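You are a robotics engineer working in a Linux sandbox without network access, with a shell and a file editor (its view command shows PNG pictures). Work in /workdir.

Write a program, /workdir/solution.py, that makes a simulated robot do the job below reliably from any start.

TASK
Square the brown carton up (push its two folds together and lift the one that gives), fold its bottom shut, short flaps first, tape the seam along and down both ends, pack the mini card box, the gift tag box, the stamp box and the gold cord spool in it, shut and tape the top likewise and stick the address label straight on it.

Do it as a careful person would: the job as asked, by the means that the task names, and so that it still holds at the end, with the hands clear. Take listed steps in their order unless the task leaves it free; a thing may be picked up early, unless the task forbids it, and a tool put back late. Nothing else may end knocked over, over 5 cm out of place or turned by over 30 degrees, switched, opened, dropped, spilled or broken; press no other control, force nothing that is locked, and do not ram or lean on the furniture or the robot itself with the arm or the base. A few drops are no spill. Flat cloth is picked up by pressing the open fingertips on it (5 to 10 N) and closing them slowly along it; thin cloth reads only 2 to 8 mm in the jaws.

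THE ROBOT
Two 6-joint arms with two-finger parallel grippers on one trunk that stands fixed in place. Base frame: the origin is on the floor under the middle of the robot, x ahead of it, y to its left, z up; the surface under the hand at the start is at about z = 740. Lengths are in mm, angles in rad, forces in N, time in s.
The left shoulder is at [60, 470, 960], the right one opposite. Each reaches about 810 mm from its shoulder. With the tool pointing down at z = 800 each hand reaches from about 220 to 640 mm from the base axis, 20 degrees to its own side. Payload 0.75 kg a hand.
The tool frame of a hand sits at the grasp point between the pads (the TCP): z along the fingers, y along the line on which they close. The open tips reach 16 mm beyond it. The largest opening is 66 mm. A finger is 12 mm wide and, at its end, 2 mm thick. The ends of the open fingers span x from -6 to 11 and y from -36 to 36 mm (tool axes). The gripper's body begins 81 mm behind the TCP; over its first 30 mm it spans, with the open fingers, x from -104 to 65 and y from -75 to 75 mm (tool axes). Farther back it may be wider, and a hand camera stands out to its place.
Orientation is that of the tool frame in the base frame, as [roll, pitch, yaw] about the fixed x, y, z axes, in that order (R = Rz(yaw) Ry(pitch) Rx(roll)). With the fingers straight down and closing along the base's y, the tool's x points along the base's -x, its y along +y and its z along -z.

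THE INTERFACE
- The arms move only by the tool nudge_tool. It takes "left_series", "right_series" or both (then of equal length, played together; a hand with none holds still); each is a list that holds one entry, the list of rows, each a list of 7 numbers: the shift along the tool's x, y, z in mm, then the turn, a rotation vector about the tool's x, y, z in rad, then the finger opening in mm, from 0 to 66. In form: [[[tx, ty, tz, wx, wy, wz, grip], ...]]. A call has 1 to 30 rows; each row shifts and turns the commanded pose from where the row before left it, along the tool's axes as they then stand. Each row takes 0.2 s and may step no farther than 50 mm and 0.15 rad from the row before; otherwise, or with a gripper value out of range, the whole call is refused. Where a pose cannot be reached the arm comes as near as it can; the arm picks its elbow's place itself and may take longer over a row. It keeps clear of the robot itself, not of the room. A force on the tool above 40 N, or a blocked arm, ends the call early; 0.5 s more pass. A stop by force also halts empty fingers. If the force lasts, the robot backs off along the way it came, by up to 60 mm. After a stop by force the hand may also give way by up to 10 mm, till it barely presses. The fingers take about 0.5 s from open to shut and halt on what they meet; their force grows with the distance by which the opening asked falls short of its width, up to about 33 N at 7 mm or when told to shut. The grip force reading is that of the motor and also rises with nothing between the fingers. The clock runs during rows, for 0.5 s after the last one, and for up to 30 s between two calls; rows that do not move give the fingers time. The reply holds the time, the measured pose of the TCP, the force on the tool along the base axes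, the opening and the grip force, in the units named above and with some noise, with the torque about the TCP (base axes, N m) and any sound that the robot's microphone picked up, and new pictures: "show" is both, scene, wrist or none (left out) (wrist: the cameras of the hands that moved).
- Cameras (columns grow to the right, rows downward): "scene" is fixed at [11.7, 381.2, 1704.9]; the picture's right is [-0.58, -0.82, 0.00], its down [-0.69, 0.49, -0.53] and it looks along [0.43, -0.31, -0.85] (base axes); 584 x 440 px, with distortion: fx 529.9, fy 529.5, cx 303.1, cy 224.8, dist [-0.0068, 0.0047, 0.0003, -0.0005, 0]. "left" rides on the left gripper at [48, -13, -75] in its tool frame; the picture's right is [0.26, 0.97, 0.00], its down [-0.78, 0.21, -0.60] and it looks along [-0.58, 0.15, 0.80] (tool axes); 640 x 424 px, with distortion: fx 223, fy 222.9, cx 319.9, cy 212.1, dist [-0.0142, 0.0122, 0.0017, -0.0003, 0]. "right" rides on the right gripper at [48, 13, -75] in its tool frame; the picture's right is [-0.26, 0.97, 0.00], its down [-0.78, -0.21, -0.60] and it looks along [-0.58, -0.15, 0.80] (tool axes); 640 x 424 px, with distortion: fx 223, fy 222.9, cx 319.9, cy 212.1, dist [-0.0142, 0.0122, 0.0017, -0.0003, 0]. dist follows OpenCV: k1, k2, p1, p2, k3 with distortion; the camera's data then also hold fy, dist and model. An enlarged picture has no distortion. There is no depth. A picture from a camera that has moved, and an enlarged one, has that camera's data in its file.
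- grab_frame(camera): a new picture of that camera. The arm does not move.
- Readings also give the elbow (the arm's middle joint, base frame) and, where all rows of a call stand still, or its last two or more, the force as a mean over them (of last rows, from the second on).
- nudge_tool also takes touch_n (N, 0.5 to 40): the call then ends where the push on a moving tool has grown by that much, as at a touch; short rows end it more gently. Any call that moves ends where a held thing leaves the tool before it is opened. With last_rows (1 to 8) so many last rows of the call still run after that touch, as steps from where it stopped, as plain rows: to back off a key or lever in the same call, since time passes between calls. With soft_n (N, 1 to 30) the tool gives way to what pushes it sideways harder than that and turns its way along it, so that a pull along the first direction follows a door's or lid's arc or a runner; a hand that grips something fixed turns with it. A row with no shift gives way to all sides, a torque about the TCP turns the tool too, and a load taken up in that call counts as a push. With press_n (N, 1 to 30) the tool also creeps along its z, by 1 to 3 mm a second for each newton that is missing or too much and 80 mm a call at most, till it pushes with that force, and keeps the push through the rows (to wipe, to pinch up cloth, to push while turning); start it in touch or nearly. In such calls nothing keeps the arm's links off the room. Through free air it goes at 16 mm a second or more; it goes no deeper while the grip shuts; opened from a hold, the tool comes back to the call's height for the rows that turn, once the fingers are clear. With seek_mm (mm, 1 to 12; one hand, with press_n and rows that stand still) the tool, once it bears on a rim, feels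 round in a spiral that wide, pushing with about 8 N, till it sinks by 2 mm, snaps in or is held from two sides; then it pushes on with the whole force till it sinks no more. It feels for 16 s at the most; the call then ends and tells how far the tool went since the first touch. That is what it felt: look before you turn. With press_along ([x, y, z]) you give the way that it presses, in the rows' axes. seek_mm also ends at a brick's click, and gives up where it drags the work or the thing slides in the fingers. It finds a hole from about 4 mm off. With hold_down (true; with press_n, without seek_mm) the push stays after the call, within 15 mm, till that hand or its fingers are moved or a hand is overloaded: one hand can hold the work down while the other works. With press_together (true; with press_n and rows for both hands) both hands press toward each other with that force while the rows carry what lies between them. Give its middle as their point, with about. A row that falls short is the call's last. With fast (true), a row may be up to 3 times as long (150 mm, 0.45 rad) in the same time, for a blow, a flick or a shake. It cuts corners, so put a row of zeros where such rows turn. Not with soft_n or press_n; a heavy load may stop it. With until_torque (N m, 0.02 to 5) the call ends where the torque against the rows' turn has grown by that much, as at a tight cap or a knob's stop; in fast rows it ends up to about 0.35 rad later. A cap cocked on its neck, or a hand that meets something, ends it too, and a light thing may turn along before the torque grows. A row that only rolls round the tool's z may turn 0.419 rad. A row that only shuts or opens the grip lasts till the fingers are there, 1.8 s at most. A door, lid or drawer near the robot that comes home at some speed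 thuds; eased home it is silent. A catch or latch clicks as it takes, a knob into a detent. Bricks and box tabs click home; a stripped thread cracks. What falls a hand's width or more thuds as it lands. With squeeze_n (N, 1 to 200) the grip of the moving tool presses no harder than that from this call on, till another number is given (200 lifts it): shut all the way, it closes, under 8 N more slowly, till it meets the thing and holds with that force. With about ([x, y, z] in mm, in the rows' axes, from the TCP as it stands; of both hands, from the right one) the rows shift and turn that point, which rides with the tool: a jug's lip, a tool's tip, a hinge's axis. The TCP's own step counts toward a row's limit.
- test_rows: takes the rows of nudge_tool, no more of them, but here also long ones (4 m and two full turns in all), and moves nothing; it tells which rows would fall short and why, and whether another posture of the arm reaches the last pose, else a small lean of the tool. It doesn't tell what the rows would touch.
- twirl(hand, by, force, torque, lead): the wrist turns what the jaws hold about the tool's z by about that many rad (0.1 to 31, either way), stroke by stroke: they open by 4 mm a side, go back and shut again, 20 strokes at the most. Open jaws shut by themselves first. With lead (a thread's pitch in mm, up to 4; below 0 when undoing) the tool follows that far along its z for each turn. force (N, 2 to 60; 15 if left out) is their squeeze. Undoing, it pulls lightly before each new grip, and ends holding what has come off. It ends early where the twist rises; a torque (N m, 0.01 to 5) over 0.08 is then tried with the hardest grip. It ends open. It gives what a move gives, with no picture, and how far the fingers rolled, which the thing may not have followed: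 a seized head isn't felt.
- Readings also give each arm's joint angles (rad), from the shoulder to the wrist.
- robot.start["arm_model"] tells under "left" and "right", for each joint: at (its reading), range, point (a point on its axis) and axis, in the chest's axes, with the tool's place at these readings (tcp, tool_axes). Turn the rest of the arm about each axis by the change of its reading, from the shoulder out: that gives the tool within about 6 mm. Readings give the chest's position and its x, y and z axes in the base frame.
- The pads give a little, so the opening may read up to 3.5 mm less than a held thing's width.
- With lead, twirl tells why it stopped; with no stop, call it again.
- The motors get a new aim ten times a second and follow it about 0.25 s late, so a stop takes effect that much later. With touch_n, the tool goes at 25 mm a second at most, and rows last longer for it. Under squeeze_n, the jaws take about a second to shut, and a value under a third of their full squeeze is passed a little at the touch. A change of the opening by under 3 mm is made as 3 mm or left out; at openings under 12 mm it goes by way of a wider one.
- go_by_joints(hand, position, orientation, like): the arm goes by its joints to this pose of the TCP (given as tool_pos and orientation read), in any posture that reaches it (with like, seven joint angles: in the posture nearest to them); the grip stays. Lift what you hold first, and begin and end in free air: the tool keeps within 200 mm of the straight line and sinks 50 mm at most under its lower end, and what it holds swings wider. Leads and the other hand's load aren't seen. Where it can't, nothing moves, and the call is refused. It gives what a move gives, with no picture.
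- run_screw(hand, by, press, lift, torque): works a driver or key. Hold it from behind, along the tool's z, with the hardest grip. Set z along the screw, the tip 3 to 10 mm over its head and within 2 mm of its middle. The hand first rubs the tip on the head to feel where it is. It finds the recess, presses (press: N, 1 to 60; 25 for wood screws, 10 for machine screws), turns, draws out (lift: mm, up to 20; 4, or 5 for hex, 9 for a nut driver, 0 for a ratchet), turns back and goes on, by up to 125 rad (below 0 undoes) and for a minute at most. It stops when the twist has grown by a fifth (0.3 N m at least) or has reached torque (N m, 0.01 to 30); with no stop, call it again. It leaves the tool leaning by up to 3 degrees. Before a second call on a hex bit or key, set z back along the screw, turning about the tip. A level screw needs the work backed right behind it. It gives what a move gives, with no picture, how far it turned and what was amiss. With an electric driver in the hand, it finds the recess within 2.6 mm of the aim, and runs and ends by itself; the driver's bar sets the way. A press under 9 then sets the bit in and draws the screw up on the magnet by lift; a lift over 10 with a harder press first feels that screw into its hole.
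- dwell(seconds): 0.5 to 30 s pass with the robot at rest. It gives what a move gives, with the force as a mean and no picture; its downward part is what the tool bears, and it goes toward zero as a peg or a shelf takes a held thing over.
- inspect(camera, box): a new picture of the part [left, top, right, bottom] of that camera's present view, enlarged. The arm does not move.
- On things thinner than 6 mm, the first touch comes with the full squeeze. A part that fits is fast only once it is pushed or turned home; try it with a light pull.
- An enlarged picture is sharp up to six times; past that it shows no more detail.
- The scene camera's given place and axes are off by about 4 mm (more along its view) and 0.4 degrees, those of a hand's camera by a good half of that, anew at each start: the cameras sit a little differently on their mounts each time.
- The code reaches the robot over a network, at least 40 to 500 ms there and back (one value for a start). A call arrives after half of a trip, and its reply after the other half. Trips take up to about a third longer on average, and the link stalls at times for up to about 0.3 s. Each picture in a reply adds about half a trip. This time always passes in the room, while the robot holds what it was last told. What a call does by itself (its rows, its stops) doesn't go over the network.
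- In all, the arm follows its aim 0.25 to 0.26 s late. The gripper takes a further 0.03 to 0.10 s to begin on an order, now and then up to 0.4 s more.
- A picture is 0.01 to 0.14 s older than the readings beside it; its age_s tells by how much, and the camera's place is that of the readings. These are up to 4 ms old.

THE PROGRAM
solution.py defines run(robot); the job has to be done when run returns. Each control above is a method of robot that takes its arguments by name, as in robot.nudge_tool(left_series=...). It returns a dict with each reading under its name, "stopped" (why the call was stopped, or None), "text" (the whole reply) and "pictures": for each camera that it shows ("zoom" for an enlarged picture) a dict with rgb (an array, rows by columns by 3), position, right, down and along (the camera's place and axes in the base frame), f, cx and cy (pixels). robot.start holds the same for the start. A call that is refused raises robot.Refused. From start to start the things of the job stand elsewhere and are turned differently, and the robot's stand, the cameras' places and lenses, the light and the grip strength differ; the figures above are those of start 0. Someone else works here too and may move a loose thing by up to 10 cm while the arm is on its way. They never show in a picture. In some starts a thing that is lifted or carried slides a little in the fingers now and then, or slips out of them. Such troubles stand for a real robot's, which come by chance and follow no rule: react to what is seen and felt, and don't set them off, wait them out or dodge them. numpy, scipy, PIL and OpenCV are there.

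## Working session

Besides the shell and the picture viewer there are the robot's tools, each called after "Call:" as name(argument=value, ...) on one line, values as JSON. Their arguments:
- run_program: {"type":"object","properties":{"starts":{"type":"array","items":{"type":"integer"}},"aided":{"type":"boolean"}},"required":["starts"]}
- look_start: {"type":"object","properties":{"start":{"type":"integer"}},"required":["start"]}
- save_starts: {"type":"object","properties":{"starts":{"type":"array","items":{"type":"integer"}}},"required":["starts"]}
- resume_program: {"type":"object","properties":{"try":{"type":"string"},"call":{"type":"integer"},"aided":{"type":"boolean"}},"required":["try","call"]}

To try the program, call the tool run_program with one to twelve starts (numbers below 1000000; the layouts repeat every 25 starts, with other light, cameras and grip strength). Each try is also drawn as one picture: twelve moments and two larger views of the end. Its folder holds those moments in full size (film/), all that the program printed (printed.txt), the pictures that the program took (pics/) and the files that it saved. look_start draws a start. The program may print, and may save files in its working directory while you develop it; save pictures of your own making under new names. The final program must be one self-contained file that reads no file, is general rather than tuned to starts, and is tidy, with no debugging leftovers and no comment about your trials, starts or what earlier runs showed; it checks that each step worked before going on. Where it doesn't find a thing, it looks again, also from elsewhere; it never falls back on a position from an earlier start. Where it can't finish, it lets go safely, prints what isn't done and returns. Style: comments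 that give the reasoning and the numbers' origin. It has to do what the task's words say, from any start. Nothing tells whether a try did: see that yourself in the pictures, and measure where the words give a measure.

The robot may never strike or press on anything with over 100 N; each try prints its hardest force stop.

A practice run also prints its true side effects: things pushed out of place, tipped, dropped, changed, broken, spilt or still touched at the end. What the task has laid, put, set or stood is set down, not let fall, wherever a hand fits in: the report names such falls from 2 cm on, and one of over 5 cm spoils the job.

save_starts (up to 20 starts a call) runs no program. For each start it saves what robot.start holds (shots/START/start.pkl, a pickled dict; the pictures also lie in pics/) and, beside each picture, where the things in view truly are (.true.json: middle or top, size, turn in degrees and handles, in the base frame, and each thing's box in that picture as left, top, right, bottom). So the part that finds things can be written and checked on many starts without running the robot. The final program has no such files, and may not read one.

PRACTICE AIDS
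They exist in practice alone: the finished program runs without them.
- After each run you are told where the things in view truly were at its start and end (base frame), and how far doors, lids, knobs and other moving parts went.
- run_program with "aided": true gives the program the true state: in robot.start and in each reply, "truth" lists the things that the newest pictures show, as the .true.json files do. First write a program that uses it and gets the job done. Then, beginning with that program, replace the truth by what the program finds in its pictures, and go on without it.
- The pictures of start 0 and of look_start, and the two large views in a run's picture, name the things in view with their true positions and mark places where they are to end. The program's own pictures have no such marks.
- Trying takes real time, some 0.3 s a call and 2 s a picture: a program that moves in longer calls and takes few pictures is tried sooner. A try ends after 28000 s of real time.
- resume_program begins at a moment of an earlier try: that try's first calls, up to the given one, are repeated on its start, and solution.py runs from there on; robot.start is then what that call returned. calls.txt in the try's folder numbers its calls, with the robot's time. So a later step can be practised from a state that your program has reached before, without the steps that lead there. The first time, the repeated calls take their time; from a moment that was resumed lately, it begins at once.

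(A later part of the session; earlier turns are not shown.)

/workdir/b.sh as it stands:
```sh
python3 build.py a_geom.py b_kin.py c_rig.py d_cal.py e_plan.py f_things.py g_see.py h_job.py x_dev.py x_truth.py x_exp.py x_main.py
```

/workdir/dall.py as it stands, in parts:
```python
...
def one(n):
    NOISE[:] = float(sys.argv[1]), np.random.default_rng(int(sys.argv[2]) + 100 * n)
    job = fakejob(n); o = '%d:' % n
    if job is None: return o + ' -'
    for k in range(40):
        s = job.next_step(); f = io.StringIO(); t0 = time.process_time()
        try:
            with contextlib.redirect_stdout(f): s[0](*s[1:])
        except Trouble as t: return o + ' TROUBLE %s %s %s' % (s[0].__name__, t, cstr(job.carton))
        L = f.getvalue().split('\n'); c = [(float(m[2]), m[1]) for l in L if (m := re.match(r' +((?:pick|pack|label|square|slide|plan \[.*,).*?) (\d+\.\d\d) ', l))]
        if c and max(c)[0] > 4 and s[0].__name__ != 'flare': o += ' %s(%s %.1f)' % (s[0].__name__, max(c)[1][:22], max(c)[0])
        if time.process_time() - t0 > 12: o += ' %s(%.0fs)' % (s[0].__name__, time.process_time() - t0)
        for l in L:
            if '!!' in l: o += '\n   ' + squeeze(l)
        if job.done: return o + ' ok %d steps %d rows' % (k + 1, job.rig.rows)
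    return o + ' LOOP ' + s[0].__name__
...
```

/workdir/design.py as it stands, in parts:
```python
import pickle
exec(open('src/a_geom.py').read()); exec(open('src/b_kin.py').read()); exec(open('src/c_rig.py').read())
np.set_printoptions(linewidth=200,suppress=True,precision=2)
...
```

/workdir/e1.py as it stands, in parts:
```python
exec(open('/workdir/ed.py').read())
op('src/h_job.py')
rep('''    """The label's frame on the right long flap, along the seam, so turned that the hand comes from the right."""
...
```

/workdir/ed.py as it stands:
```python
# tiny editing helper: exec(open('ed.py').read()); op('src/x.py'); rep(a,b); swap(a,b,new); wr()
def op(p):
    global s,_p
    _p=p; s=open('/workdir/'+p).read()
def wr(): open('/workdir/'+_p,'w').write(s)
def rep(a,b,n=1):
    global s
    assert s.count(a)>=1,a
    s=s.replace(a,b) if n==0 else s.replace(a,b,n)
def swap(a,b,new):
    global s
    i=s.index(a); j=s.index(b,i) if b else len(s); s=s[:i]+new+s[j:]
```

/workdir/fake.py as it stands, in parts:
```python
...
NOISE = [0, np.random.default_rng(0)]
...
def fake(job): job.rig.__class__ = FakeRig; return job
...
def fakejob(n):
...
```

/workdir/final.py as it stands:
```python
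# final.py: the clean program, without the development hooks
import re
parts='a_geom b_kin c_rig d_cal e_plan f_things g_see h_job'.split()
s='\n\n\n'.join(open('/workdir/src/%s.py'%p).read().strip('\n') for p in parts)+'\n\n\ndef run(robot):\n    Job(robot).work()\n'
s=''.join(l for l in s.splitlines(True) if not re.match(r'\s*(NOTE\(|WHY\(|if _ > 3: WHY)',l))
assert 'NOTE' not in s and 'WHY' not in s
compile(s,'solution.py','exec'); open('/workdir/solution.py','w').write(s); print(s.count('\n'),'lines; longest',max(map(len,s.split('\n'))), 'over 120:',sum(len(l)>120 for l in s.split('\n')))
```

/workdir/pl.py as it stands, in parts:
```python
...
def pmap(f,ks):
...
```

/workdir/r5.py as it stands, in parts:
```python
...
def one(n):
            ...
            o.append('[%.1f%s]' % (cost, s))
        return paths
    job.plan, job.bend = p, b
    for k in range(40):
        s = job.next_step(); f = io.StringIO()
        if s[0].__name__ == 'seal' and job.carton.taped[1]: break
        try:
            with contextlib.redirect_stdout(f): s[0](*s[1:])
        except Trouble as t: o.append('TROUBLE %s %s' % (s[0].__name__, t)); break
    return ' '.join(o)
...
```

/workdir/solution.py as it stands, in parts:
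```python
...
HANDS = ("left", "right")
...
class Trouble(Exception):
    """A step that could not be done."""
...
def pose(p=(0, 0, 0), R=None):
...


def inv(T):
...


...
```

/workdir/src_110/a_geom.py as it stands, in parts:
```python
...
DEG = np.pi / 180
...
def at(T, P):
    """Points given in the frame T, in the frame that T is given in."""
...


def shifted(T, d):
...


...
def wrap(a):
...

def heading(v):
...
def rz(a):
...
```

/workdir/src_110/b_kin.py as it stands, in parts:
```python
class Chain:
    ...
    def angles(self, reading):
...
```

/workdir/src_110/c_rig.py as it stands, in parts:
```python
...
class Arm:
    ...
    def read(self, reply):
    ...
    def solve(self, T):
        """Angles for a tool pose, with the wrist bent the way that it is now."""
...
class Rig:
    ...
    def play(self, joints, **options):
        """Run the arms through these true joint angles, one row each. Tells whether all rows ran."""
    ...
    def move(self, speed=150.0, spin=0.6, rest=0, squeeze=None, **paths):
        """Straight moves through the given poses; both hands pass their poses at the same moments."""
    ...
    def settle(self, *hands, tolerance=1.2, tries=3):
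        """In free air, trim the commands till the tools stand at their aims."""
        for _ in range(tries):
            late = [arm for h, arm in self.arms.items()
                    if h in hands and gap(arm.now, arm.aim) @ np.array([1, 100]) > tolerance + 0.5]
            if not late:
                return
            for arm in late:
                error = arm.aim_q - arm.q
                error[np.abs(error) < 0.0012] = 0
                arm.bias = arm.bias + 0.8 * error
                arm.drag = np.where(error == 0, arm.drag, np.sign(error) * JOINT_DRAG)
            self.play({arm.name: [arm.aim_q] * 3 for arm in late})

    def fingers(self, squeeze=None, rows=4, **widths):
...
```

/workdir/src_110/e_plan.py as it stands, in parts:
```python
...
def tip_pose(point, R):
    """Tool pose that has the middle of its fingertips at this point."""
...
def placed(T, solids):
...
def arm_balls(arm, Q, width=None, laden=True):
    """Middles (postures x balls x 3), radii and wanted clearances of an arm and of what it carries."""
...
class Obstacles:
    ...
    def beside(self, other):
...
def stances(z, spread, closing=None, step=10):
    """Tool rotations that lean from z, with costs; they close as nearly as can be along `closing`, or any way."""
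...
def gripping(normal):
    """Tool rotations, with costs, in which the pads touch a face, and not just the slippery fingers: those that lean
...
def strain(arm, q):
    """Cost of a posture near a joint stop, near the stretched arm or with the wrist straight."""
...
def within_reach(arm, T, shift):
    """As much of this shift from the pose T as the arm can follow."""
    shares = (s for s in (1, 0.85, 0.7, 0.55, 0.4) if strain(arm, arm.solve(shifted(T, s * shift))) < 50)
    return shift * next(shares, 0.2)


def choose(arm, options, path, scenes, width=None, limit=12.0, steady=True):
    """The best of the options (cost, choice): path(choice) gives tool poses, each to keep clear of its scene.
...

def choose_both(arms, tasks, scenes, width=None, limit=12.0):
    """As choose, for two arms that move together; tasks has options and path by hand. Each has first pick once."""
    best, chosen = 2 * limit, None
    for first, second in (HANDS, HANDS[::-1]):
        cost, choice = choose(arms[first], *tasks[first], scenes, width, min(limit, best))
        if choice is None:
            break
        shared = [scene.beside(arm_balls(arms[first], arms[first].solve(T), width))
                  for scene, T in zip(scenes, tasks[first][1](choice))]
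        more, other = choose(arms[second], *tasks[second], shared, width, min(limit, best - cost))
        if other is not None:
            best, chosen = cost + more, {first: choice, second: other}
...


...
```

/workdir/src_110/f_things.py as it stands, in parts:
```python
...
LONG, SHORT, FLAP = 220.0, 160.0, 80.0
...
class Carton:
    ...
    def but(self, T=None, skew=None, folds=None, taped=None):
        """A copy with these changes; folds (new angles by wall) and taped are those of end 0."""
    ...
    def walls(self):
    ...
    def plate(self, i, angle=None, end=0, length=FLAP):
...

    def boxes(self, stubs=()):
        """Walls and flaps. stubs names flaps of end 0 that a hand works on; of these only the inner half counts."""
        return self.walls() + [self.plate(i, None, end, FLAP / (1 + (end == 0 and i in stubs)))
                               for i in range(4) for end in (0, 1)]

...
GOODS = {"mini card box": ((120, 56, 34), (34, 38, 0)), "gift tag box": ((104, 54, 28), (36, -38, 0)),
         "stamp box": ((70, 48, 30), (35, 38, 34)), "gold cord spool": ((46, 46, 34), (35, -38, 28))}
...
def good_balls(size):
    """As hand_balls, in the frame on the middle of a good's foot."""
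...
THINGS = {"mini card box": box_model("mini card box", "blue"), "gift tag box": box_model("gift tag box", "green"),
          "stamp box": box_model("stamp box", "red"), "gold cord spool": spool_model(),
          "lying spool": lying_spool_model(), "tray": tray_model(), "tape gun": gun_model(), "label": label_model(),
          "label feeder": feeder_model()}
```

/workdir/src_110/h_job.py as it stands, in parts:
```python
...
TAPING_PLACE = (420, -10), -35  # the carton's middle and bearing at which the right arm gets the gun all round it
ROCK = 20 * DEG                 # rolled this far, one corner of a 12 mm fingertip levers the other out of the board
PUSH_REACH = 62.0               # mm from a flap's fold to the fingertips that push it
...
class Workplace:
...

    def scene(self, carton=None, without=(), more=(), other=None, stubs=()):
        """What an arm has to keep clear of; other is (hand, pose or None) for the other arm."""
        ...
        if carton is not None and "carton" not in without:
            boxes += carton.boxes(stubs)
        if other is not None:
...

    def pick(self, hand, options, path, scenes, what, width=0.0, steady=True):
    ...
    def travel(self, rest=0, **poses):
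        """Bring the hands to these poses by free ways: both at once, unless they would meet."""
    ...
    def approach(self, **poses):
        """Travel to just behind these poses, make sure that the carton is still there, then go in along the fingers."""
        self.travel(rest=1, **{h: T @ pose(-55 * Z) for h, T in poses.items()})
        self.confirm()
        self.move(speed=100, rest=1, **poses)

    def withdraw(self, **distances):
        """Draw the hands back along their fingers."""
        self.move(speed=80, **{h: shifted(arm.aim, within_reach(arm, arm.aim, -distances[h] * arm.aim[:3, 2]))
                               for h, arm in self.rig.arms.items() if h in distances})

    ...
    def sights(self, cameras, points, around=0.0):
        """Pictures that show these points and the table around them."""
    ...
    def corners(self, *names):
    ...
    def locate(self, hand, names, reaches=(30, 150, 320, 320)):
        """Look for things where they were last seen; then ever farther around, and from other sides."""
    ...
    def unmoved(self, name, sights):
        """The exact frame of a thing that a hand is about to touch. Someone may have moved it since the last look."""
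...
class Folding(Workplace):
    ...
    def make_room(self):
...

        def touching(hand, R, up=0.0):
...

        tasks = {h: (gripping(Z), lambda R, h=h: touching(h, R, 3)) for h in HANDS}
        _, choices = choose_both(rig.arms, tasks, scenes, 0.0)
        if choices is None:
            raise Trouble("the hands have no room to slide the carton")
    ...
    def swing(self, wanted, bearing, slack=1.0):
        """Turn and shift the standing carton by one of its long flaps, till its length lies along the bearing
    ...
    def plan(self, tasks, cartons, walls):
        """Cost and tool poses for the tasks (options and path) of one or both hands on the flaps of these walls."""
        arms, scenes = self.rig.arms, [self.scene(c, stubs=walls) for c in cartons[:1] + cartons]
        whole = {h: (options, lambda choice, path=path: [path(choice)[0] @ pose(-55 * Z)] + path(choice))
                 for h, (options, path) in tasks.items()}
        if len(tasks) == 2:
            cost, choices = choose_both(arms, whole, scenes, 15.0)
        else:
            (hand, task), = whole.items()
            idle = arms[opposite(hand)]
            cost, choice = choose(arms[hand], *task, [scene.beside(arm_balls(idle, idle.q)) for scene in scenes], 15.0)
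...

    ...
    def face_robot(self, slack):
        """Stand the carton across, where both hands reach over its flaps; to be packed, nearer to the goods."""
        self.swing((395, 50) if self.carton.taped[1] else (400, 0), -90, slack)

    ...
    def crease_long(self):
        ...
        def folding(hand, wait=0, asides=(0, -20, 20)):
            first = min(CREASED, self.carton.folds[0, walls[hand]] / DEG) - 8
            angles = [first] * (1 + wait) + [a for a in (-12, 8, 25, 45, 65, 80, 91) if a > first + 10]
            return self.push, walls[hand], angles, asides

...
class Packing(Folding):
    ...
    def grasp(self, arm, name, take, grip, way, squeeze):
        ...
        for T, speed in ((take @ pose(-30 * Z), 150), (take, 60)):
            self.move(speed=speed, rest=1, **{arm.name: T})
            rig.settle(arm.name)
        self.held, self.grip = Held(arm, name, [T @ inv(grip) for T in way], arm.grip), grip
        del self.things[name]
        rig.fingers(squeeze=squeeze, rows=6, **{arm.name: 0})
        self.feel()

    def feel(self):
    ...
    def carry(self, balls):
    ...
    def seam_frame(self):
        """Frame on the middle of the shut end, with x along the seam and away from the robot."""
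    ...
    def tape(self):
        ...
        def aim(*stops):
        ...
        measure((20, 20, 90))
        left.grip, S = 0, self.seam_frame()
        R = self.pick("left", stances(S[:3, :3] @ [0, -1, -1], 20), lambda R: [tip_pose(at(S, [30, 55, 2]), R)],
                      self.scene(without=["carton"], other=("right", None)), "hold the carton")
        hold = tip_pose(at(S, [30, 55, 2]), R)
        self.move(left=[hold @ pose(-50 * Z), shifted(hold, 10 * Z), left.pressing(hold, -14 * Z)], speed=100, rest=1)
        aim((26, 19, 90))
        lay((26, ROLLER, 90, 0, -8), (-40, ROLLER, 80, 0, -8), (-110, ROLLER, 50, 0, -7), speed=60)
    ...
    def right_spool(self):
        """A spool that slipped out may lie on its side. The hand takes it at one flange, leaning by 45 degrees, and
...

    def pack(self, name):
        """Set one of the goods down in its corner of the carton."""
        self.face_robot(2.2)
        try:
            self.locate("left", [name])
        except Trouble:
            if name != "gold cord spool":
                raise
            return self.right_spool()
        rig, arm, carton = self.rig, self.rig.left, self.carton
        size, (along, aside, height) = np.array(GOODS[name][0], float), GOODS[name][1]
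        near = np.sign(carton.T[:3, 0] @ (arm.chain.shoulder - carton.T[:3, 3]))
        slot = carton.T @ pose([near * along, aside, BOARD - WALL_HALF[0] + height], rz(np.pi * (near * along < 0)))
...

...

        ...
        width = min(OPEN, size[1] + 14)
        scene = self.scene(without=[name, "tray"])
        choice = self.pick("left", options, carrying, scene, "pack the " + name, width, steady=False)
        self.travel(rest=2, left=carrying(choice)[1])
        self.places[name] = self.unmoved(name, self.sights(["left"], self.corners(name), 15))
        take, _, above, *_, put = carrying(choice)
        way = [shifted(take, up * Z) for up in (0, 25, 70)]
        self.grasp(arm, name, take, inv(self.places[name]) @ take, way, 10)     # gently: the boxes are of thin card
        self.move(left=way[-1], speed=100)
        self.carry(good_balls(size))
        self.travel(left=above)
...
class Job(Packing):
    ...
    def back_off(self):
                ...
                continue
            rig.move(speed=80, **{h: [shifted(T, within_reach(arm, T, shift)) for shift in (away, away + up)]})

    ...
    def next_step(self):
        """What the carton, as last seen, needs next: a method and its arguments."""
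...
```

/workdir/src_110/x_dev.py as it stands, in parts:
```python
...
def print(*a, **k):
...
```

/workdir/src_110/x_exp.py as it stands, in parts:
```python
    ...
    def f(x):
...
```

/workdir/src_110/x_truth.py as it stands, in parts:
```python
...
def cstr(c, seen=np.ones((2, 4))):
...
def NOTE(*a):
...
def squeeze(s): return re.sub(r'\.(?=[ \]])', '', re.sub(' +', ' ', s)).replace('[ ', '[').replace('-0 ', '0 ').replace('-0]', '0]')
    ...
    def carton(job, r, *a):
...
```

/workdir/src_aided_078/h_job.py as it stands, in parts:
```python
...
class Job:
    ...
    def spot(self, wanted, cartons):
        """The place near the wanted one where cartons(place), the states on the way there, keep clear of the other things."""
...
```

View /workdir/v/a.png

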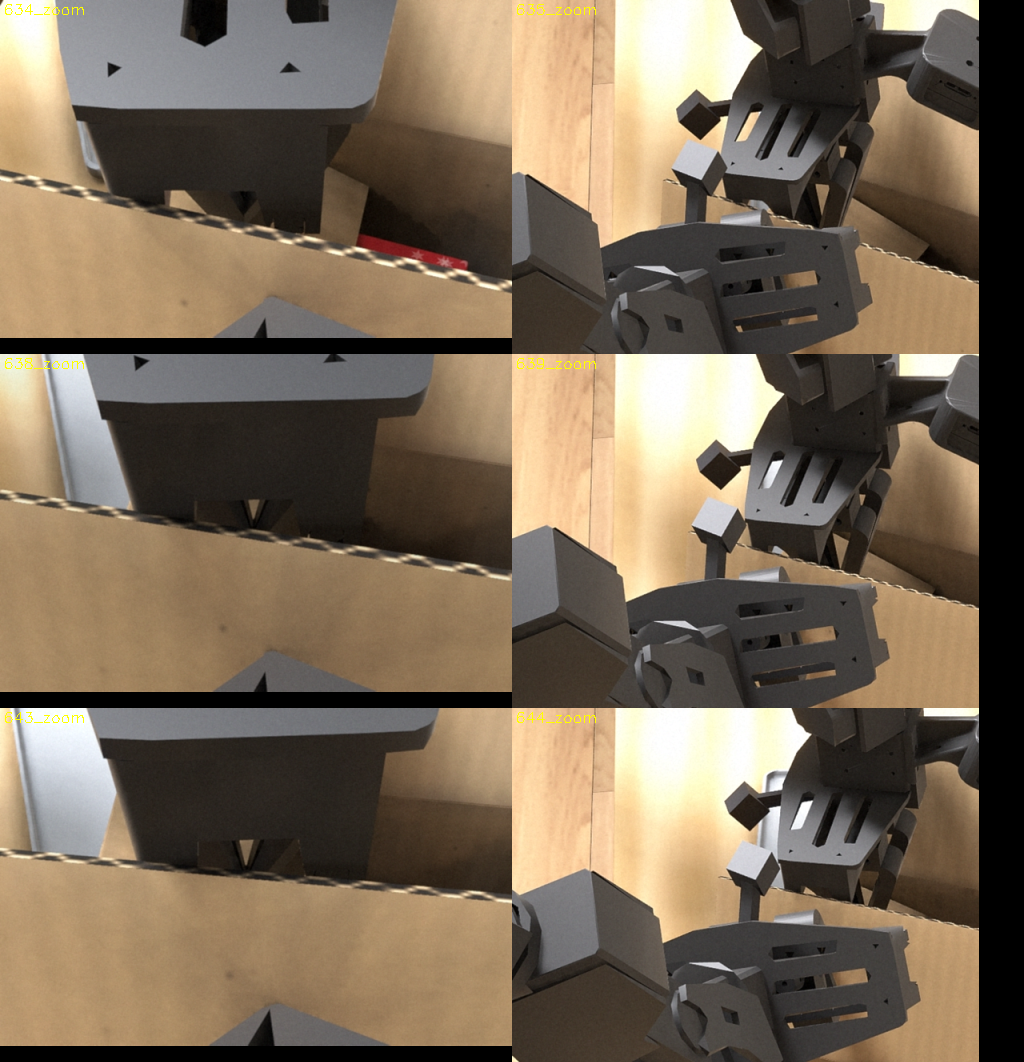

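```bash
cd /workdir && python3 - <<'E'
exec(open('/workdir/ed.py').read())
op('src/e_plan.py')
rep('''def choose_both(arms, tasks, scenes, width=None, limit=12.0):
    """As choose, for two arms that move together; tasks has options and path by hand. Each has first pick once."""
''','''def choose_both(arms, tasks, width=None, limit=12.0):
    """As choose, for two arms that move together, with options, path and scenes by hand. Each has first pick once."""
''')
rep('''        cost, choice = choose(arms[first], *tasks[first], scenes, width, min(limit, best))
''','''        cost, choice = choose(arms[first], *tasks[first], width, min(limit, best))
''')
rep('''        shared = [scene.beside(arm_balls(arms[first], arms[first].solve(T), width))
                  for scene, T in zip(scenes, tasks[first][1](choice))]
        more, other = choose(arms[second], *tasks[second], shared, width, min(limit, best - cost))
''','''        options, path, scenes = tasks[second]
        shared = [scene.beside(arm_balls(arms[first], arms[first].solve(T), width))
                  for scene, T in zip(scenes, tasks[first][1](choice))]
        more, other = choose(arms[second], options, path, shared, width, min(limit, best - cost))
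''')
wr()
op('src/f_things.py')
rep('''    def boxes(self, stubs=()):
        """Walls and flaps. stubs names flaps of end 0 that a hand works on; of these only the inner half counts."""
        return self.walls() + [self.plate(i, None, end, FLAP / (1 + (end == 0 and i in stubs)))
''','''    def boxes(self, stub=None):
        """Walls and flaps. stub names the flap of end 0 that a hand works on; of this only the inner half counts."""
        return self.walls() + [self.plate(i, None, end, FLAP / (1 + (end == 0 and i == stub)))
''')
wr()
op('src/h_job.py')
rep('other=None, stubs=()):','other=None, stub=None):')
rep('boxes += carton.boxes(stubs)','boxes += carton.boxes(stub)')
rep('''        tasks = {h: (gripping(Z), lambda R, h=h: touching(h, R, 3)) for h in HANDS}
        _, choices = choose_both(rig.arms, tasks, scenes, 0.0)
''','''        tasks = {h: (gripping(Z), lambda R, h=h: touching(h, R, 3), scenes) for h in HANDS}
        _, choices = choose_both(rig.arms, tasks, 0.0)
''')
rep('''        """Cost and tool poses for the tasks (options and path) of one or both hands on the flaps of these walls."""
        arms, scenes = self.rig.arms, [self.scene(c, stubs=walls) for c in cartons[:1] + cartons]
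        whole = {h: (options, lambda choice, path=path: [path(choice)[0] @ pose(-55 * Z)] + path(choice))
                 for h, (options, path) in tasks.items()}
        if len(tasks) == 2:
            cost, choices = choose_both(arms, whole, scenes, 15.0)
        else:
            (hand, task), = whole.items()
''','''        """Cost and tool poses for the tasks (options and path) of one or both hands, each on the flap of its wall."""
        arms = self.rig.arms
        whole = {h: (options, lambda choice, path=path: [path(choice)[0] @ pose(-55 * Z)] + path(choice),
                     [self.scene(c, stub=wall) for c in cartons[:1] + cartons])
                 for (h, (options, path)), wall in zip(tasks.items(), walls)}
        if len(tasks) == 2:
            cost, choices = choose_both(arms, whole, 15.0)
        else:
            (hand, (*task, scenes)), = whole.items()
''')
rep('for a in (-12, 8, 25, 45, 65, 80, 91) if','for a in (-12, 8, 20, 32, 43, 54, 65, 80, 91) if')
rep('''            self.move(speed=speed, rest=1, **{arm.name: T})
            rig.settle(arm.name)
        self.held,''','''            self.move(speed=speed, rest=1, **{arm.name: T})
            NOTE("grasp", name, np.round((inv(arm.aim) @ arm.now)[:3, 3]), np.round(arm.force))
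            # The tips go 15 mm down past a good's top; one that lands on it must not be pushed on.
            if (inv(arm.aim) @ arm.now)[2, 3] < -9:
                raise Trouble("a finger has run against the %s" % name)
            rig.settle(arm.name)
        self.held,''')
wr()
op('src/c_rig.py')
rep('''            self.play({arm.name: [arm.aim_q] * 3 for arm in late})
''','''            if not self.play({arm.name: [arm.aim_q] * 3 for arm in late}):
                raise Trouble("a hand is blocked")
''')
wr()
E
grep -n "stubs" src/*.py *.py | grep -v solution.py | cut -c1-120; sh b.sh; time python3 r5.py 1 1 14 9 4 12 18 20; python3 final.py
```

```text
q7.py:6:        opts,path=job.pinch(walls[0],(0,20,-20,40,-40,60,-60),cartons); sc=[job.scene(c,stubs=walls) for c in ca
t3.py:42:            WHY(rig.arms[h],P[h],[job.scene(job.carton.but(folds={1:a*DEG,3:a*DEG}),stubs=(1,3),other=(o,T)) fo
14: [2.0 l  92@10#59 r  42@0#59] [1.0 l  62@32#58 r  95@8#0] [2.0 l  96@10#59 r  66@0#58] TROUBLE pack the left hand has no room to pack the gold cord spool
9: [2.0 l  92@10#59 r  42@0#59] [1.1 l  60@27#58 r  89@8#0] [1.0 l  69@0#59 r  93@10#58] [2.8 l  14@47#60 r  26@108#2]
4: [2.0 l  92@10#59 r  41@0#59] [1.0 l  61@32#58 r  94@8#0] [1.3 l  71@0#59 r  96@10#58] [1.5 l  10@54#60 r  24@108#26]
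12: [2.0 l  92@10#59 r  41@0#59] [1.0 l  61@30#58 r  94@8#0] [1.5 l  71@0#59 r  96@10#58] [0.9 l  14@25#72 r  23@108#0]
18: [2.0 l  55@0#58 r  92@10#58] [1.0 l  62@32#58 r  95@8#0] [1.3 l  71@0#59 r  96@10#58] [1.6 l  22@71#31 r  24@108#2]
20: [2.1 l  48@0#57 r  96@10#58] [1.0 l  62@32#58 r  95@8#0] [1.3 l  72@0#59 r  96@10#58] [1.5 l  20@45#60 r  23@108#2]
2807 lines; longest 120 over 120: 0
real	3m2.794s
user	5m12.750s
sys	0m4.138s
```

```bash
cd /workdir && grep -h "pick pack" runs/10[1-9]_*/log.txt | sed 's/ *pick pack the //' | awk '{for(i=1;i<=NF;i++) if($i=="left") {print $1, $(i+1)}}' | sort -k1,1 -k2,2nr | awk '{c[$1]++; if(c[$1]<=8) s[$1]=s[$1]" "$2} END{for(k in s) print k, c[k], s[k]}'; grep -n "NOISE" fake.py | cut -c1-260; cat > r6.py <<'E'
exec(open('/workdir/fake.py').read())
import io, contextlib
n=int(sys.argv[1])
NOISE[:] = 1.0, np.random.default_rng(int(sys.argv[2]) + 100 * n)
job = fakejob(n)
for k in range(40):
    s = job.next_step(); f = io.StringIO()
    try:
        with contextlib.redirect_stdout(f): s[0](*s[1:])
    except Trouble as t: print('TROUBLE', t); break
    if s[0].__name__ in ('pack','flare','stand_up'): print(s[0].__name__, cstr(job.carton), [l for l in f.getvalue().split('\n') if 'pick pack' in l])
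print({k: np.round(v[:2,3]) for k,v in job.places.items()})
E
sh b.sh; python3 r6.py 14 1; python3 final.py
```

```text
gold 22  3.54 2.99 2.63 2.27 2.03 1.86 1.84 1.77
gift 22  4.80 3.38 2.35 2.13 2.10 2.09 2.09 2.08
mini 20  1.99 1.45 1.42 1.32 1.20 1.19 1.19 1.13
stamp 20  1.51 1.23 1.21 1.20 1.18 1.17 1.17 1.14
16:NOISE = [0, np.random.default_rng(0)]
18:    k, r = NOISE
stand_up K[398. -17. 872.] hd -90 up[ 0.  0. 57.] skew 89 F0[0,0,0,0] F1[0,0,0,0] []
flare K[398. -20. 872.] hd -90 up[ 0.  0. 57.] skew 90 F0[0,-28,0,-28] F1[0,0,0,0] []
stand_up K[407.  -3. 794.] hd -91 up[-0.  0. 57.] skew 91 F0[0,0,0,0] F1[90,90,90,90] []
flare K[410.  -0. 794.] hd -89 up[-0.  0. 57.] skew 91 F0[0,-28,0,-28] F1[90,90,90,90] []
pack K[410.  -0. 794.] hd -89 up[-0.  0. 57.] skew 91 F0[0,-28,0,-28] F1[90,90,90,90] ['   pick pack the mini card box left 2.09 (180,0,0,14)']
pack K[410.  -0. 794.] hd -89 up[-0.  0. 57.] skew 91 F0[0,-28,0,-28] F1[90,90,90,90] ['   pick pack the gift tag box left 8.60 (180,14,0,10)']
pack K[410.  -0. 794.] hd -89 up[-0.  0. 57.] skew 91 F0[0,-28,0,-28] F1[90,90,90,90] ['   pick pack the stamp box left 2.00 (180,-14,0,22)']
TROUBLE the left hand has no room to pack the gold cord spool
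{'tray': array([477., 245.]), 'tape gun': array([ 623., -455.]), 'label feeder': array([ 314., -534.]), 'mini card box': array([567., 236.]), 'gift tag box': array([477., 240.]), 'stamp box': array([394., 296.]), 'gold cord spool': array([384., 202.])}
2807 lines; longest 120 over 120: 0
```

```bash
cd /workdir && python3 - <<'E'
exec(open('/workdir/ed.py').read())
op('src/h_job.py')
rep('''    def pack(self, name):
        """Set one of the goods down in its corner of the carton."""
        self.face_robot(2.2)
        try:
            self.locate("left", [name])
        except Trouble:
            if name != "gold cord spool":
                raise
            return self.right_spool()
        rig, arm, carton = self.rig, self.rig.left, self.carton
        size, (along, aside, height) = np.array(GOODS[name][0], float), GOODS[name][1]
''','''    def plan_pack(self, name, carton):
        """Cost, the good's place in the carton, the jaws' opening, and a function that gives the tool poses."""
        arm, (size, (along, aside, height)) = self.rig.left, GOODS[name]
''')
rep('''        scene = self.scene(without=[name, "tray"])
        choice = self.pick("left", options, carrying, scene, "pack the " + name, width, steady=False)
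        self.travel(rest=2, left=carrying(choice)[1])
        self.places[name] = self.unmoved(name, self.sights(["left"], self.corners(name), 15))
        take, _, above, *_, put = carrying(choice)
''','''        cost, choice = choose(arm, options, carrying, self.scene(carton, without=[name, "tray"]), width, steady=False)
        NOTE("pick pack the", name, "left", cost, choice, np.round(carton.T[:2, 3]))
        return cost, slot, width, choice and (lambda: carrying(choice))

    def suit(self, name):
        """Stand the carton where the left hand has room both to take this good and to reach into the carton."""
        T = self.carton.T
        R = rz(wrap(np.pi - 2 * heading(T[:3, 0])) / 2) @ T[:3, :3]

        def standing(place):
            return [self.carton.but(T=pose([*place, T[2, 3]], R))]

        spots = [spot for spot in self.spots(PACKING_PLACE, standing) if spot[1][1] % 20 == 0][:12]
        self.swing(min(spots, key=lambda spot: spot[0] + self.plan_pack(name, *standing(spot[1]))[0])[1], -90, 0.5)

    def pack(self, name):
        """Set one of the goods down in its corner of the carton."""
        rig, arm = self.rig, self.rig.left
        try:
            self.locate("left", [name])
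        except Trouble:
            if name != "gold cord spool":
                raise
            return self.right_spool()
        cost, slot, width, carrying = self.plan_pack(name, self.carton)
        if cost > 5:    # it is about 2 where nothing is in the way
            self.suit(name)
            _, slot, width, carrying = self.plan_pack(name, self.carton)
        if carrying is None:
            raise Trouble("the left hand has no room to pack the " + name)
        self.travel(rest=2, left=carrying()[1])
        self.places[name] = self.unmoved(name, self.sights(["left"], self.corners(name), 15))
        carton, (take, _, above, *_, put) = self.carton, carrying()
''')
rep('self.carry(good_balls(size))','self.carry(good_balls(GOODS[name][0]))')
rep('self.swing((395, 50) if self.carton.taped[1]','self.swing(PACKING_PLACE if self.carton.taped[1]')
rep('''ROCK = 20 * DEG ''','''PACKING_PLACE = (395, 50)       # its middle where the left arm reaches down into it and the right one over its flaps
ROCK = 20 * DEG ''')
wr()
E
sed -n 144,152p src/f_things.py
cat > r7.py <<'E'
exec(open('/workdir/fake.py').read())
import io, contextlib, pickle
job = fakejob(17)
for k in range(40):
    s = job.next_step()
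    if s[0].__name__=='pack': break
    with contextlib.redirect_stdout(io.StringIO()): s[0](*s[1:])
def one(a):
    name,x=a
    with contextlib.redirect_stdout(io.StringIO()):
        return '%-16s %d '%(name,x)+' '.join('%5.1f'%job.plan_pack(name,job.carton.but(T=pose([x,y,job.carton.T[2,3]],job.carton.T[:3,:3])))[0] for y in range(-60,81,20))
print(list(range(-60,81,20)))
for r in pmap(one,[(n,x) for n in GOODS for x in (355,375,395,415)]): print(r)
E
sh b.sh; time python3 r7.py; python3 final.py
```

```text
def good_balls(size):
    """As hand_balls, in the frame on the middle of a good's foot."""
    r = size[2] / 2
    return np.array([(x * (size[0] / 2 - r + 3), y * (size[1] / 2 - r + 3), r, r, 4)
                     for x in (-1, 0, 1) for y in (-1, 1)])


# The label's frame, and the feeder's, lies on the middle of the edge that sticks out, with x along the label.
LABEL = (114.0, 76.0)
[-60, -40, -20, 0, 20, 40, 60, 80]
mini card box    355   4.7   2.2   1.8   1.1   1.1   1.1   1.1   1.1
mini card box    375   8.3   2.6   2.2   1.3   1.1   1.1   1.1   1.1
mini card box    395  12.0   4.7   2.6   1.9   1.1   1.1   1.1   1.1
mini card box    415  12.0   8.3   4.6   2.2   1.8   1.1   1.1   1.1
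gift tag box     355  12.0   8.6   3.0   2.1   1.9   1.7   1.7   1.7
gift tag box     375  12.0  12.0   4.3   3.0   2.1   1.8   1.7   1.7
gift tag box     395  12.0  12.0   8.6   4.3   2.9   1.9   1.7   1.7
gift tag box     415  12.0  12.0  12.0   8.6   4.3   2.6   1.9   1.7
stamp box        355   3.6   2.6   1.7   1.1   1.0   1.0   1.0   0.9
stamp box        375   8.8   3.2   2.1   1.4   1.0   1.0   1.0   0.9
stamp box        395  12.0   3.6   2.7   1.8   1.2   1.0   1.0   1.0
stamp box        415  12.0   8.8   3.5   2.3   1.6   1.1   1.0   1.0
gold cord spool  355  12.0  12.0   3.0   2.6   1.2   1.1   1.1   1.1
gold cord spool  375  12.0  12.0  12.0   2.6   1.9   1.1   1.1   1.1
gold cord spool  395  12.0  12.0  12.0   3.0   2.6   1.5   1.1   1.1
gold cord spool  415  12.0  12.0  12.0  12.0   3.0   2.6   1.4   1.1
2827 lines; longest 120 over 120: 0
real	0m43.221s
user	0m45.127s
sys	0m0.699s
```

```bash
cd /workdir && python3 - <<'E'
exec(open('/workdir/ed.py').read())
op('src/h_job.py')
rep('''        spots = [spot for spot in self.spots(PACKING_PLACE, standing) if spot[1][1] % 20 == 0][:12]
''','''        # Farther from the goods, it has to come nearer to the robot to stay within that reach.
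        spots = [self.spots(wanted, standing)[0] for wanted in np.linspace(PACKING_PLACE, (350, -25), 5)]
''')
rep('def suit(self, name):','def make_packing_room(self, name):')
rep('self.suit(name)','self.make_packing_room(name)')
wr()
E
cat > r6.py <<'E'
exec(open('/workdir/fake.py').read())
import io, contextlib
def one(a):
    n,seed,name,dx,dy=a
    NOISE[:] = 1.0, np.random.default_rng(seed + 100 * n)
    job = fakejob(n); o=[str(a)]; moved_=False
    for k in range(40):
        s = job.next_step(); f = io.StringIO()
        if s[0].__name__ == 'seal' and job.carton.taped[1]: o.append('OK'); break
        if s[1:]==(name,) and not moved_:
            moved_=True; job.places[name]=pose([dx,dy,0])@job.places[name]; job.things[name]=placed(job.places[name],THINGS[name].bulk); o.append('good at %s'%np.round(job.places[name][:2,3]))
        try:
            with contextlib.redirect_stdout(f): s[0](*s[1:])
        except Trouble as t: o.append('TROUBLE %s'%t); k=99
        L=f.getvalue().split('\n')
        if s[0].__name__=='pack': o.append('\n   '+s[1][:4]+' '+' '.join(re.sub(r'\(.*\)','',l.split('left')[1]) for l in L if 'pick pack' in l))
        o+=[squeeze(l) for l in L if '!!' in l]
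        if k==99: break
    return ' '.join(o)
for r in pmap(one,[(14,1,'gold cord spool',0,0),(9,2,'gold cord spool',0,-60),(12,3,'gold cord spool',0,-40),(14,4,'gift tag box',-30,-45)]): print(r)
E
sh b.sh; time python3 r6.py; python3 final.py
```

```text
(14, 1, 'gold cord spool', 0, 0) 
   mini  2.09  [410.  -0.] 
   gift  8.60  [410.  -0.]  3.17  [395.  10.]  2.85  [384.  11.]  2.13  [372.  12.]  2.75  [361.  -6.]  2.99  [350. -25.]  1.99  [365.  19.] 
   stam  0.82  [365.  19.] good at [384. 202.] 
   gold  1.67  [365.  19.] OK
(9, 2, 'gold cord spool', 0, -60) 
   mini  1.13  [395.  52.] 
   gift  1.89  [395.  52.] 
   stam  1.00  [395.  52.] good at [360. 246.] 
   gold  1.48  [395.  52.] OK
(12, 3, 'gold cord spool', 0, -40) 
   mini  1.17  [401.  34.] 
   gift  2.40  [401.  34.] 
   stam  1.06  [401.  34.] good at [402. 184.] 
   gold  7.21  [401.  34.]  5.78  [395.  20.]  5.07  [384.  11.]  2.88  [372.  12.]  3.69  [361.  -6.]  4.23  [350. -25.]  4.26  [367. -14.] OK
(14, 4, 'gift tag box', -30, -45) 
   mini  1.32  [401.  27.] good at [447. 195.] 
   gift  3.84  [401.  27.] 
   stam  1.07  [401.  27.] 
   gold  3.33  [401.  27.] OK
2828 lines; longest 120 over 120: 0
real	1m57.305s
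user	3m36.952s
sys	0m2.868s
```

```bash
cd /workdir
sh b.sh; (python3 dall.py 1 1 > d1.out 2>&1; python3 dall.py 1.5 2 > d2.out 2>&1; echo finished) 
```

```text
Still running in the background as job /tmp/bash_jobs.1000/49bd8d295ed0 (pid 10257).
```

```bash
cd /workdir; grep -c " ok " d1.out d2.out; cat d1.out d2.out | grep -v '^[0-9]*: ok' | sed 's/ [0-9]* rows//' | cut -c1-220
```

```text
d1.out:23
d2.out:22
1: square_up(17s) ok 21 steps
2: -
3: square_up(15s) ok 21 steps
4: square_up(21s) take_label(pick take the label ri 4.5) ok 21 steps
6: square_up(22s) ok 21 steps
7: square_up(16s) ok 21 steps
8: square_up(16s) take_label(pick take the label ri 5.0) ok 21 steps
9: square_up(15s) seal(41s) seal(37s) ok 21 steps
10: square_up(14s) ok 21 steps
11: square_up(13s) stand_up(17s) ok 21 steps
12: stand_up(20s) ok 21 steps
13: square_up(20s) ok 21 steps
14: stand_up(17s) pack(pick pack the gift tag 8.6) ok 21 steps
15: square_up(21s) ok 21 steps
16: square_up(16s) stand_up(17s) ok 21 steps
17: square_up(18s) ok 21 steps
18: square_up(15s) ok 21 steps
19: square_up(15s) ok 21 steps
20: square_up(16s) stand_up(15s) take_label(pick take the label ri 4.7) ok 21 steps
21: square_up(16s) take_label(pick take the label ri 4.4) ok 21 steps
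22: square_up(18s) ok 21 steps
23: square_up(16s) ok 21 steps
24: -
1: square_up(16s) ok 21 steps
2: -
3: square_up(13s) ok 21 steps
4: square_up(16s) seal(31s)
    !! limit right [22 65 11 50 110 -34] ['mapstar', 'one', 'roll', 'approach'] take_label(pick take the label ri 4.4) ok 21 steps
6: square_up(21s) ok 21 steps
7: square_up(15s) seal(29s) seal(25s) ok 21 steps
8: square_up(16s) take_label(pick take the label ri 5.0) ok 21 steps
9: square_up(15s) ok 21 steps
10: square_up(14s) stand_up(14s) ok 21 steps
11: square_up(13s) seal(36s) ok 21 steps
12: stand_up(22s) ok 21 steps
13: square_up(20s) ok 21 steps
14: stand_up(16s) TROUBLE seal the left hand has no room to hold the carton K[448. -39. 876.] hd -42 up[-0. -0. 57.] skew 91 F0[90,90,90,90] F1[0,0,0,0]
15: square_up(square 5.3) square_up(19s) seal(13s) ok 21 steps
16: square_up(16s) ok 21 steps
17: square_up(20s) ok 21 steps
18: square_up(16s) ok 21 steps
19: square_up(17s) seal(42s) ok 21 steps
20: square_up(16s) stand_up(18s) take_label(pick take the label ri 4.6) ok 21 steps
21: square_up(16s) take_label(pick take the label ri 4.4) ok 21 steps
22: square_up(17s) seal(31s) seal(24s) ok 21 steps
23: square_up(16s) ok 21 steps
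24: -
```

```bash
cd /workdir && grep -h "pick hold the carton" runs/10[1-9]_*/log.txt | awk '{print $6}' | sort -nr | head -8 | tr '\n' ' '; python3 - <<'E'
exec(open('/workdir/ed.py').read())
op('src/h_job.py')
rep('''        left.grip, S = 0, self.seam_frame()
        R = self.pick("left", stances(S[:3, :3] @ [0, -1, -1], 20), lambda R: [tip_pose(at(S, [30, 55, 2]), R)],
                      self.scene(without=["carton"], other=("right", None)), "hold the carton")
        hold = tip_pose(at(S, [30, 55, 2]), R)
''','''        left.grip, S = 0, self.seam_frame()
        options = [(cost + (30 - along) / 20, tip_pose(at(S, [along, 55, 2]), R))
                   for cost, R in stances(S[:3, :3] @ [0, -1, -1], 20) for along in (30, 5, -20, -45)]
        hold = self.pick("left", options, lambda T: [T], self.scene(without=["carton"], other=("right", None)),
                         "hold the carton")
''')
rep('''        self.travel(rest=1, **{h: T @ pose(-55 * Z) for h, T in poses.items()})
''','''        self.travel(rest=1, **{h: within_reach(self.rig.arms[h], T, -55 * T[:3, 2]) for h, T in poses.items()})
''')
rep('''**{h: shifted(arm.aim, within_reach(arm, arm.aim, -distances[h] * arm.aim[:3, 2]))
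''','''**{h: within_reach(arm, arm.aim, -distances[h] * arm.aim[:3, 2])
''')
rep('[shifted(T, within_reach(arm, T, shift)) for shift','[within_reach(arm, T, shift) for shift')
wr()
op('src/e_plan.py')
rep('''    """As much of this shift from the pose T as the arm can follow."""
    shares = (s for s in (1, 0.85, 0.7, 0.55, 0.4) if strain(arm, arm.solve(shifted(T, s * shift))) < 50)
    return shift * next(shares, 0.2)
''','''    """The pose T, moved by as much of this shift as the arm can follow."""
    shares = (s for s in (1, 0.85, 0.7, 0.55, 0.4) if strain(arm, arm.solve(shifted(T, s * shift))) < 50)
    return shifted(T, shift * next(shares, 0.2))
''')
wr()
E
grep -n "within_reach" src/*.py | cut -c1-60; grep -n -A14 "^def NOTE" src/x_truth.py | cut -c1-220; sh b.sh; python3 dall.py 1.5 2 4 14
```

```text
0.56 0.56 0.56 0.55 0.55 0.55 0.55 0.55 src/e_plan.py:127:def within_reach(arm, T, shift):
src/h_job.py:135:        self.travel(rest=1, **{h: within_re
src/h_job.py:141:        self.move(speed=80, **{h: within_re
src/h_job.py:1266:            rig.move(speed=80, **{h: [with
40:def NOTE(*a):
41-    def f(v):
42-        if isinstance(v, np.ndarray) and v.shape == (3, 3): return 'z%s y%s' % (np.round(v[:, 2], 2), np.round(v[:, 1], 2))
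43-        if isinstance(v, tuple): return '(' + ','.join(f(u) for u in v) + ')'
44-        return '%.2f' % v if isinstance(v, float) else str(v)
45-    print('  ', *map(f, a))
46-def WHY(arm, poses, scenes, width=0.0):
47-    Q = []
48-    for T in poses: Q.append(arm.solve(T))
49-    M, r, w = arm_balls(arm, Q, width); out = []
50-    for k, (m, q) in enumerate(zip(M, Q)):
51-        sc = scenes if isinstance(scenes, Obstacles) else scenes[k]
52-        s = r + w - sc.distance(m); i = s.argmax()
53-        if s[i] > 1 or strain(arm, q) > 0.3: out.append('#%d short %.0f ball%s at%s strain %.1f%s' % (k, s[i], np.round(at(inv(poses[k]), m[i])).astype(int), np.round(m[i]).astype(int), strain(arm, q), np.round(q / DE
54-    for o in out[:4]: print('      ', re.sub(' +', ' ', o))
4: square_up(17s) seal(31s) take_label(pick take the label ri 4.4) ok 21 steps 5592 rows
14: stand_up(17s) TROUBLE pack the left hand has no room to pack the gold cord spool K[366. -43. 798.] hd -96 up[ 0. -0. 57.] skew 89 F0[0,-28,0,-28] F1[90,90,90,90]
```

```bash
cd /workdir && sed -n 17,24p fake.py | cut -c1-260; python3 - <<'E'
exec(open('/workdir/ed.py').read())
op('src/h_job.py')
rep('''        spots = [self.spots(wanted, standing)[0] for wanted in np.linspace(PACKING_PLACE, (350, -25), 5)]
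        self.swing(min(spots, key=lambda spot: spot[0] + self.plan_pack(name, *standing(spot[1]))[0])[1], -90, 0.5)
''','''        spots = [self.spots(wanted, standing)[0] for wanted in np.linspace(PACKING_PLACE, (345, -20), 5)]
        costs = [k / 3 + cost + self.plan_pack(name, *standing(place))[0] for k, (cost, place) in enumerate(spots)]
        self.swing(spots[np.argmin(costs)][1], -90, 0.5)
''')
wr()
op('src/x_truth.py')
rep("        if isinstance(v, tuple): return","        if isinstance(v, np.ndarray) and v.shape == (4, 4): return f(v[:3, :3])\n        if isinstance(v, tuple): return")
wr()
E
sh b.sh; python3 dall.py 1.5 2 14 12; cat src/x_main.py
```

```text
def _fit_carton(sights, c, screens):
    k, r = NOISE
    if k: c = c.but(T=pose(c.T[:3, 3] + k * np.r_[r.normal(0, 6, 2), 0], rz(k * r.normal(0, 2) * DEG) @ c.T[:3, :3]), skew=c.skew + k * r.normal(0, 2) * DEG * (c.skew > 1 and not any(c.taped)))
    return c, 0, 1.0
fit_carton = _fit_carton
def search_carton(sights, guesses, *a): return guesses[0], 0, 1.0
def find(sights, thing, T, *a): return T
def match(sights, thing, T, *a): return T, 1.0, 0
14: stand_up(15s) TROUBLE pack the left hand has no room to pack the gold cord spool K[374. -42. 798.] hd -96 up[ 0. -0. 57.] skew 89 F0[0,-28,0,-28] F1[90,90,90,90]
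12: stand_up(19s) ok 21 steps 5050 rows
RESUME = []
STOP = None
def run(robot):
    instrument()
    job = restore_any(robot, RESUME) if RESUME else Job(Spy(robot))
    try: job.work()
    except Stop: pass
```

```bash
cd /workdir && python3 - <<'E'
exec(open('/workdir/ed.py').read())
op('dall.py')
rep("        except Trouble as t: return o +","        except Trouble as t:\n            if s[0].__name__ == 'pack' and o.count('retry') < 4: o += ' retry'; continue\n            return o +")
wr()
E
python3 dall.py 1.5 2 14; sh b.sh
```

```text
14: stand_up(16s) retry pack(pick pack the gold cor 12.0) ok 22 steps 5337 rows
```

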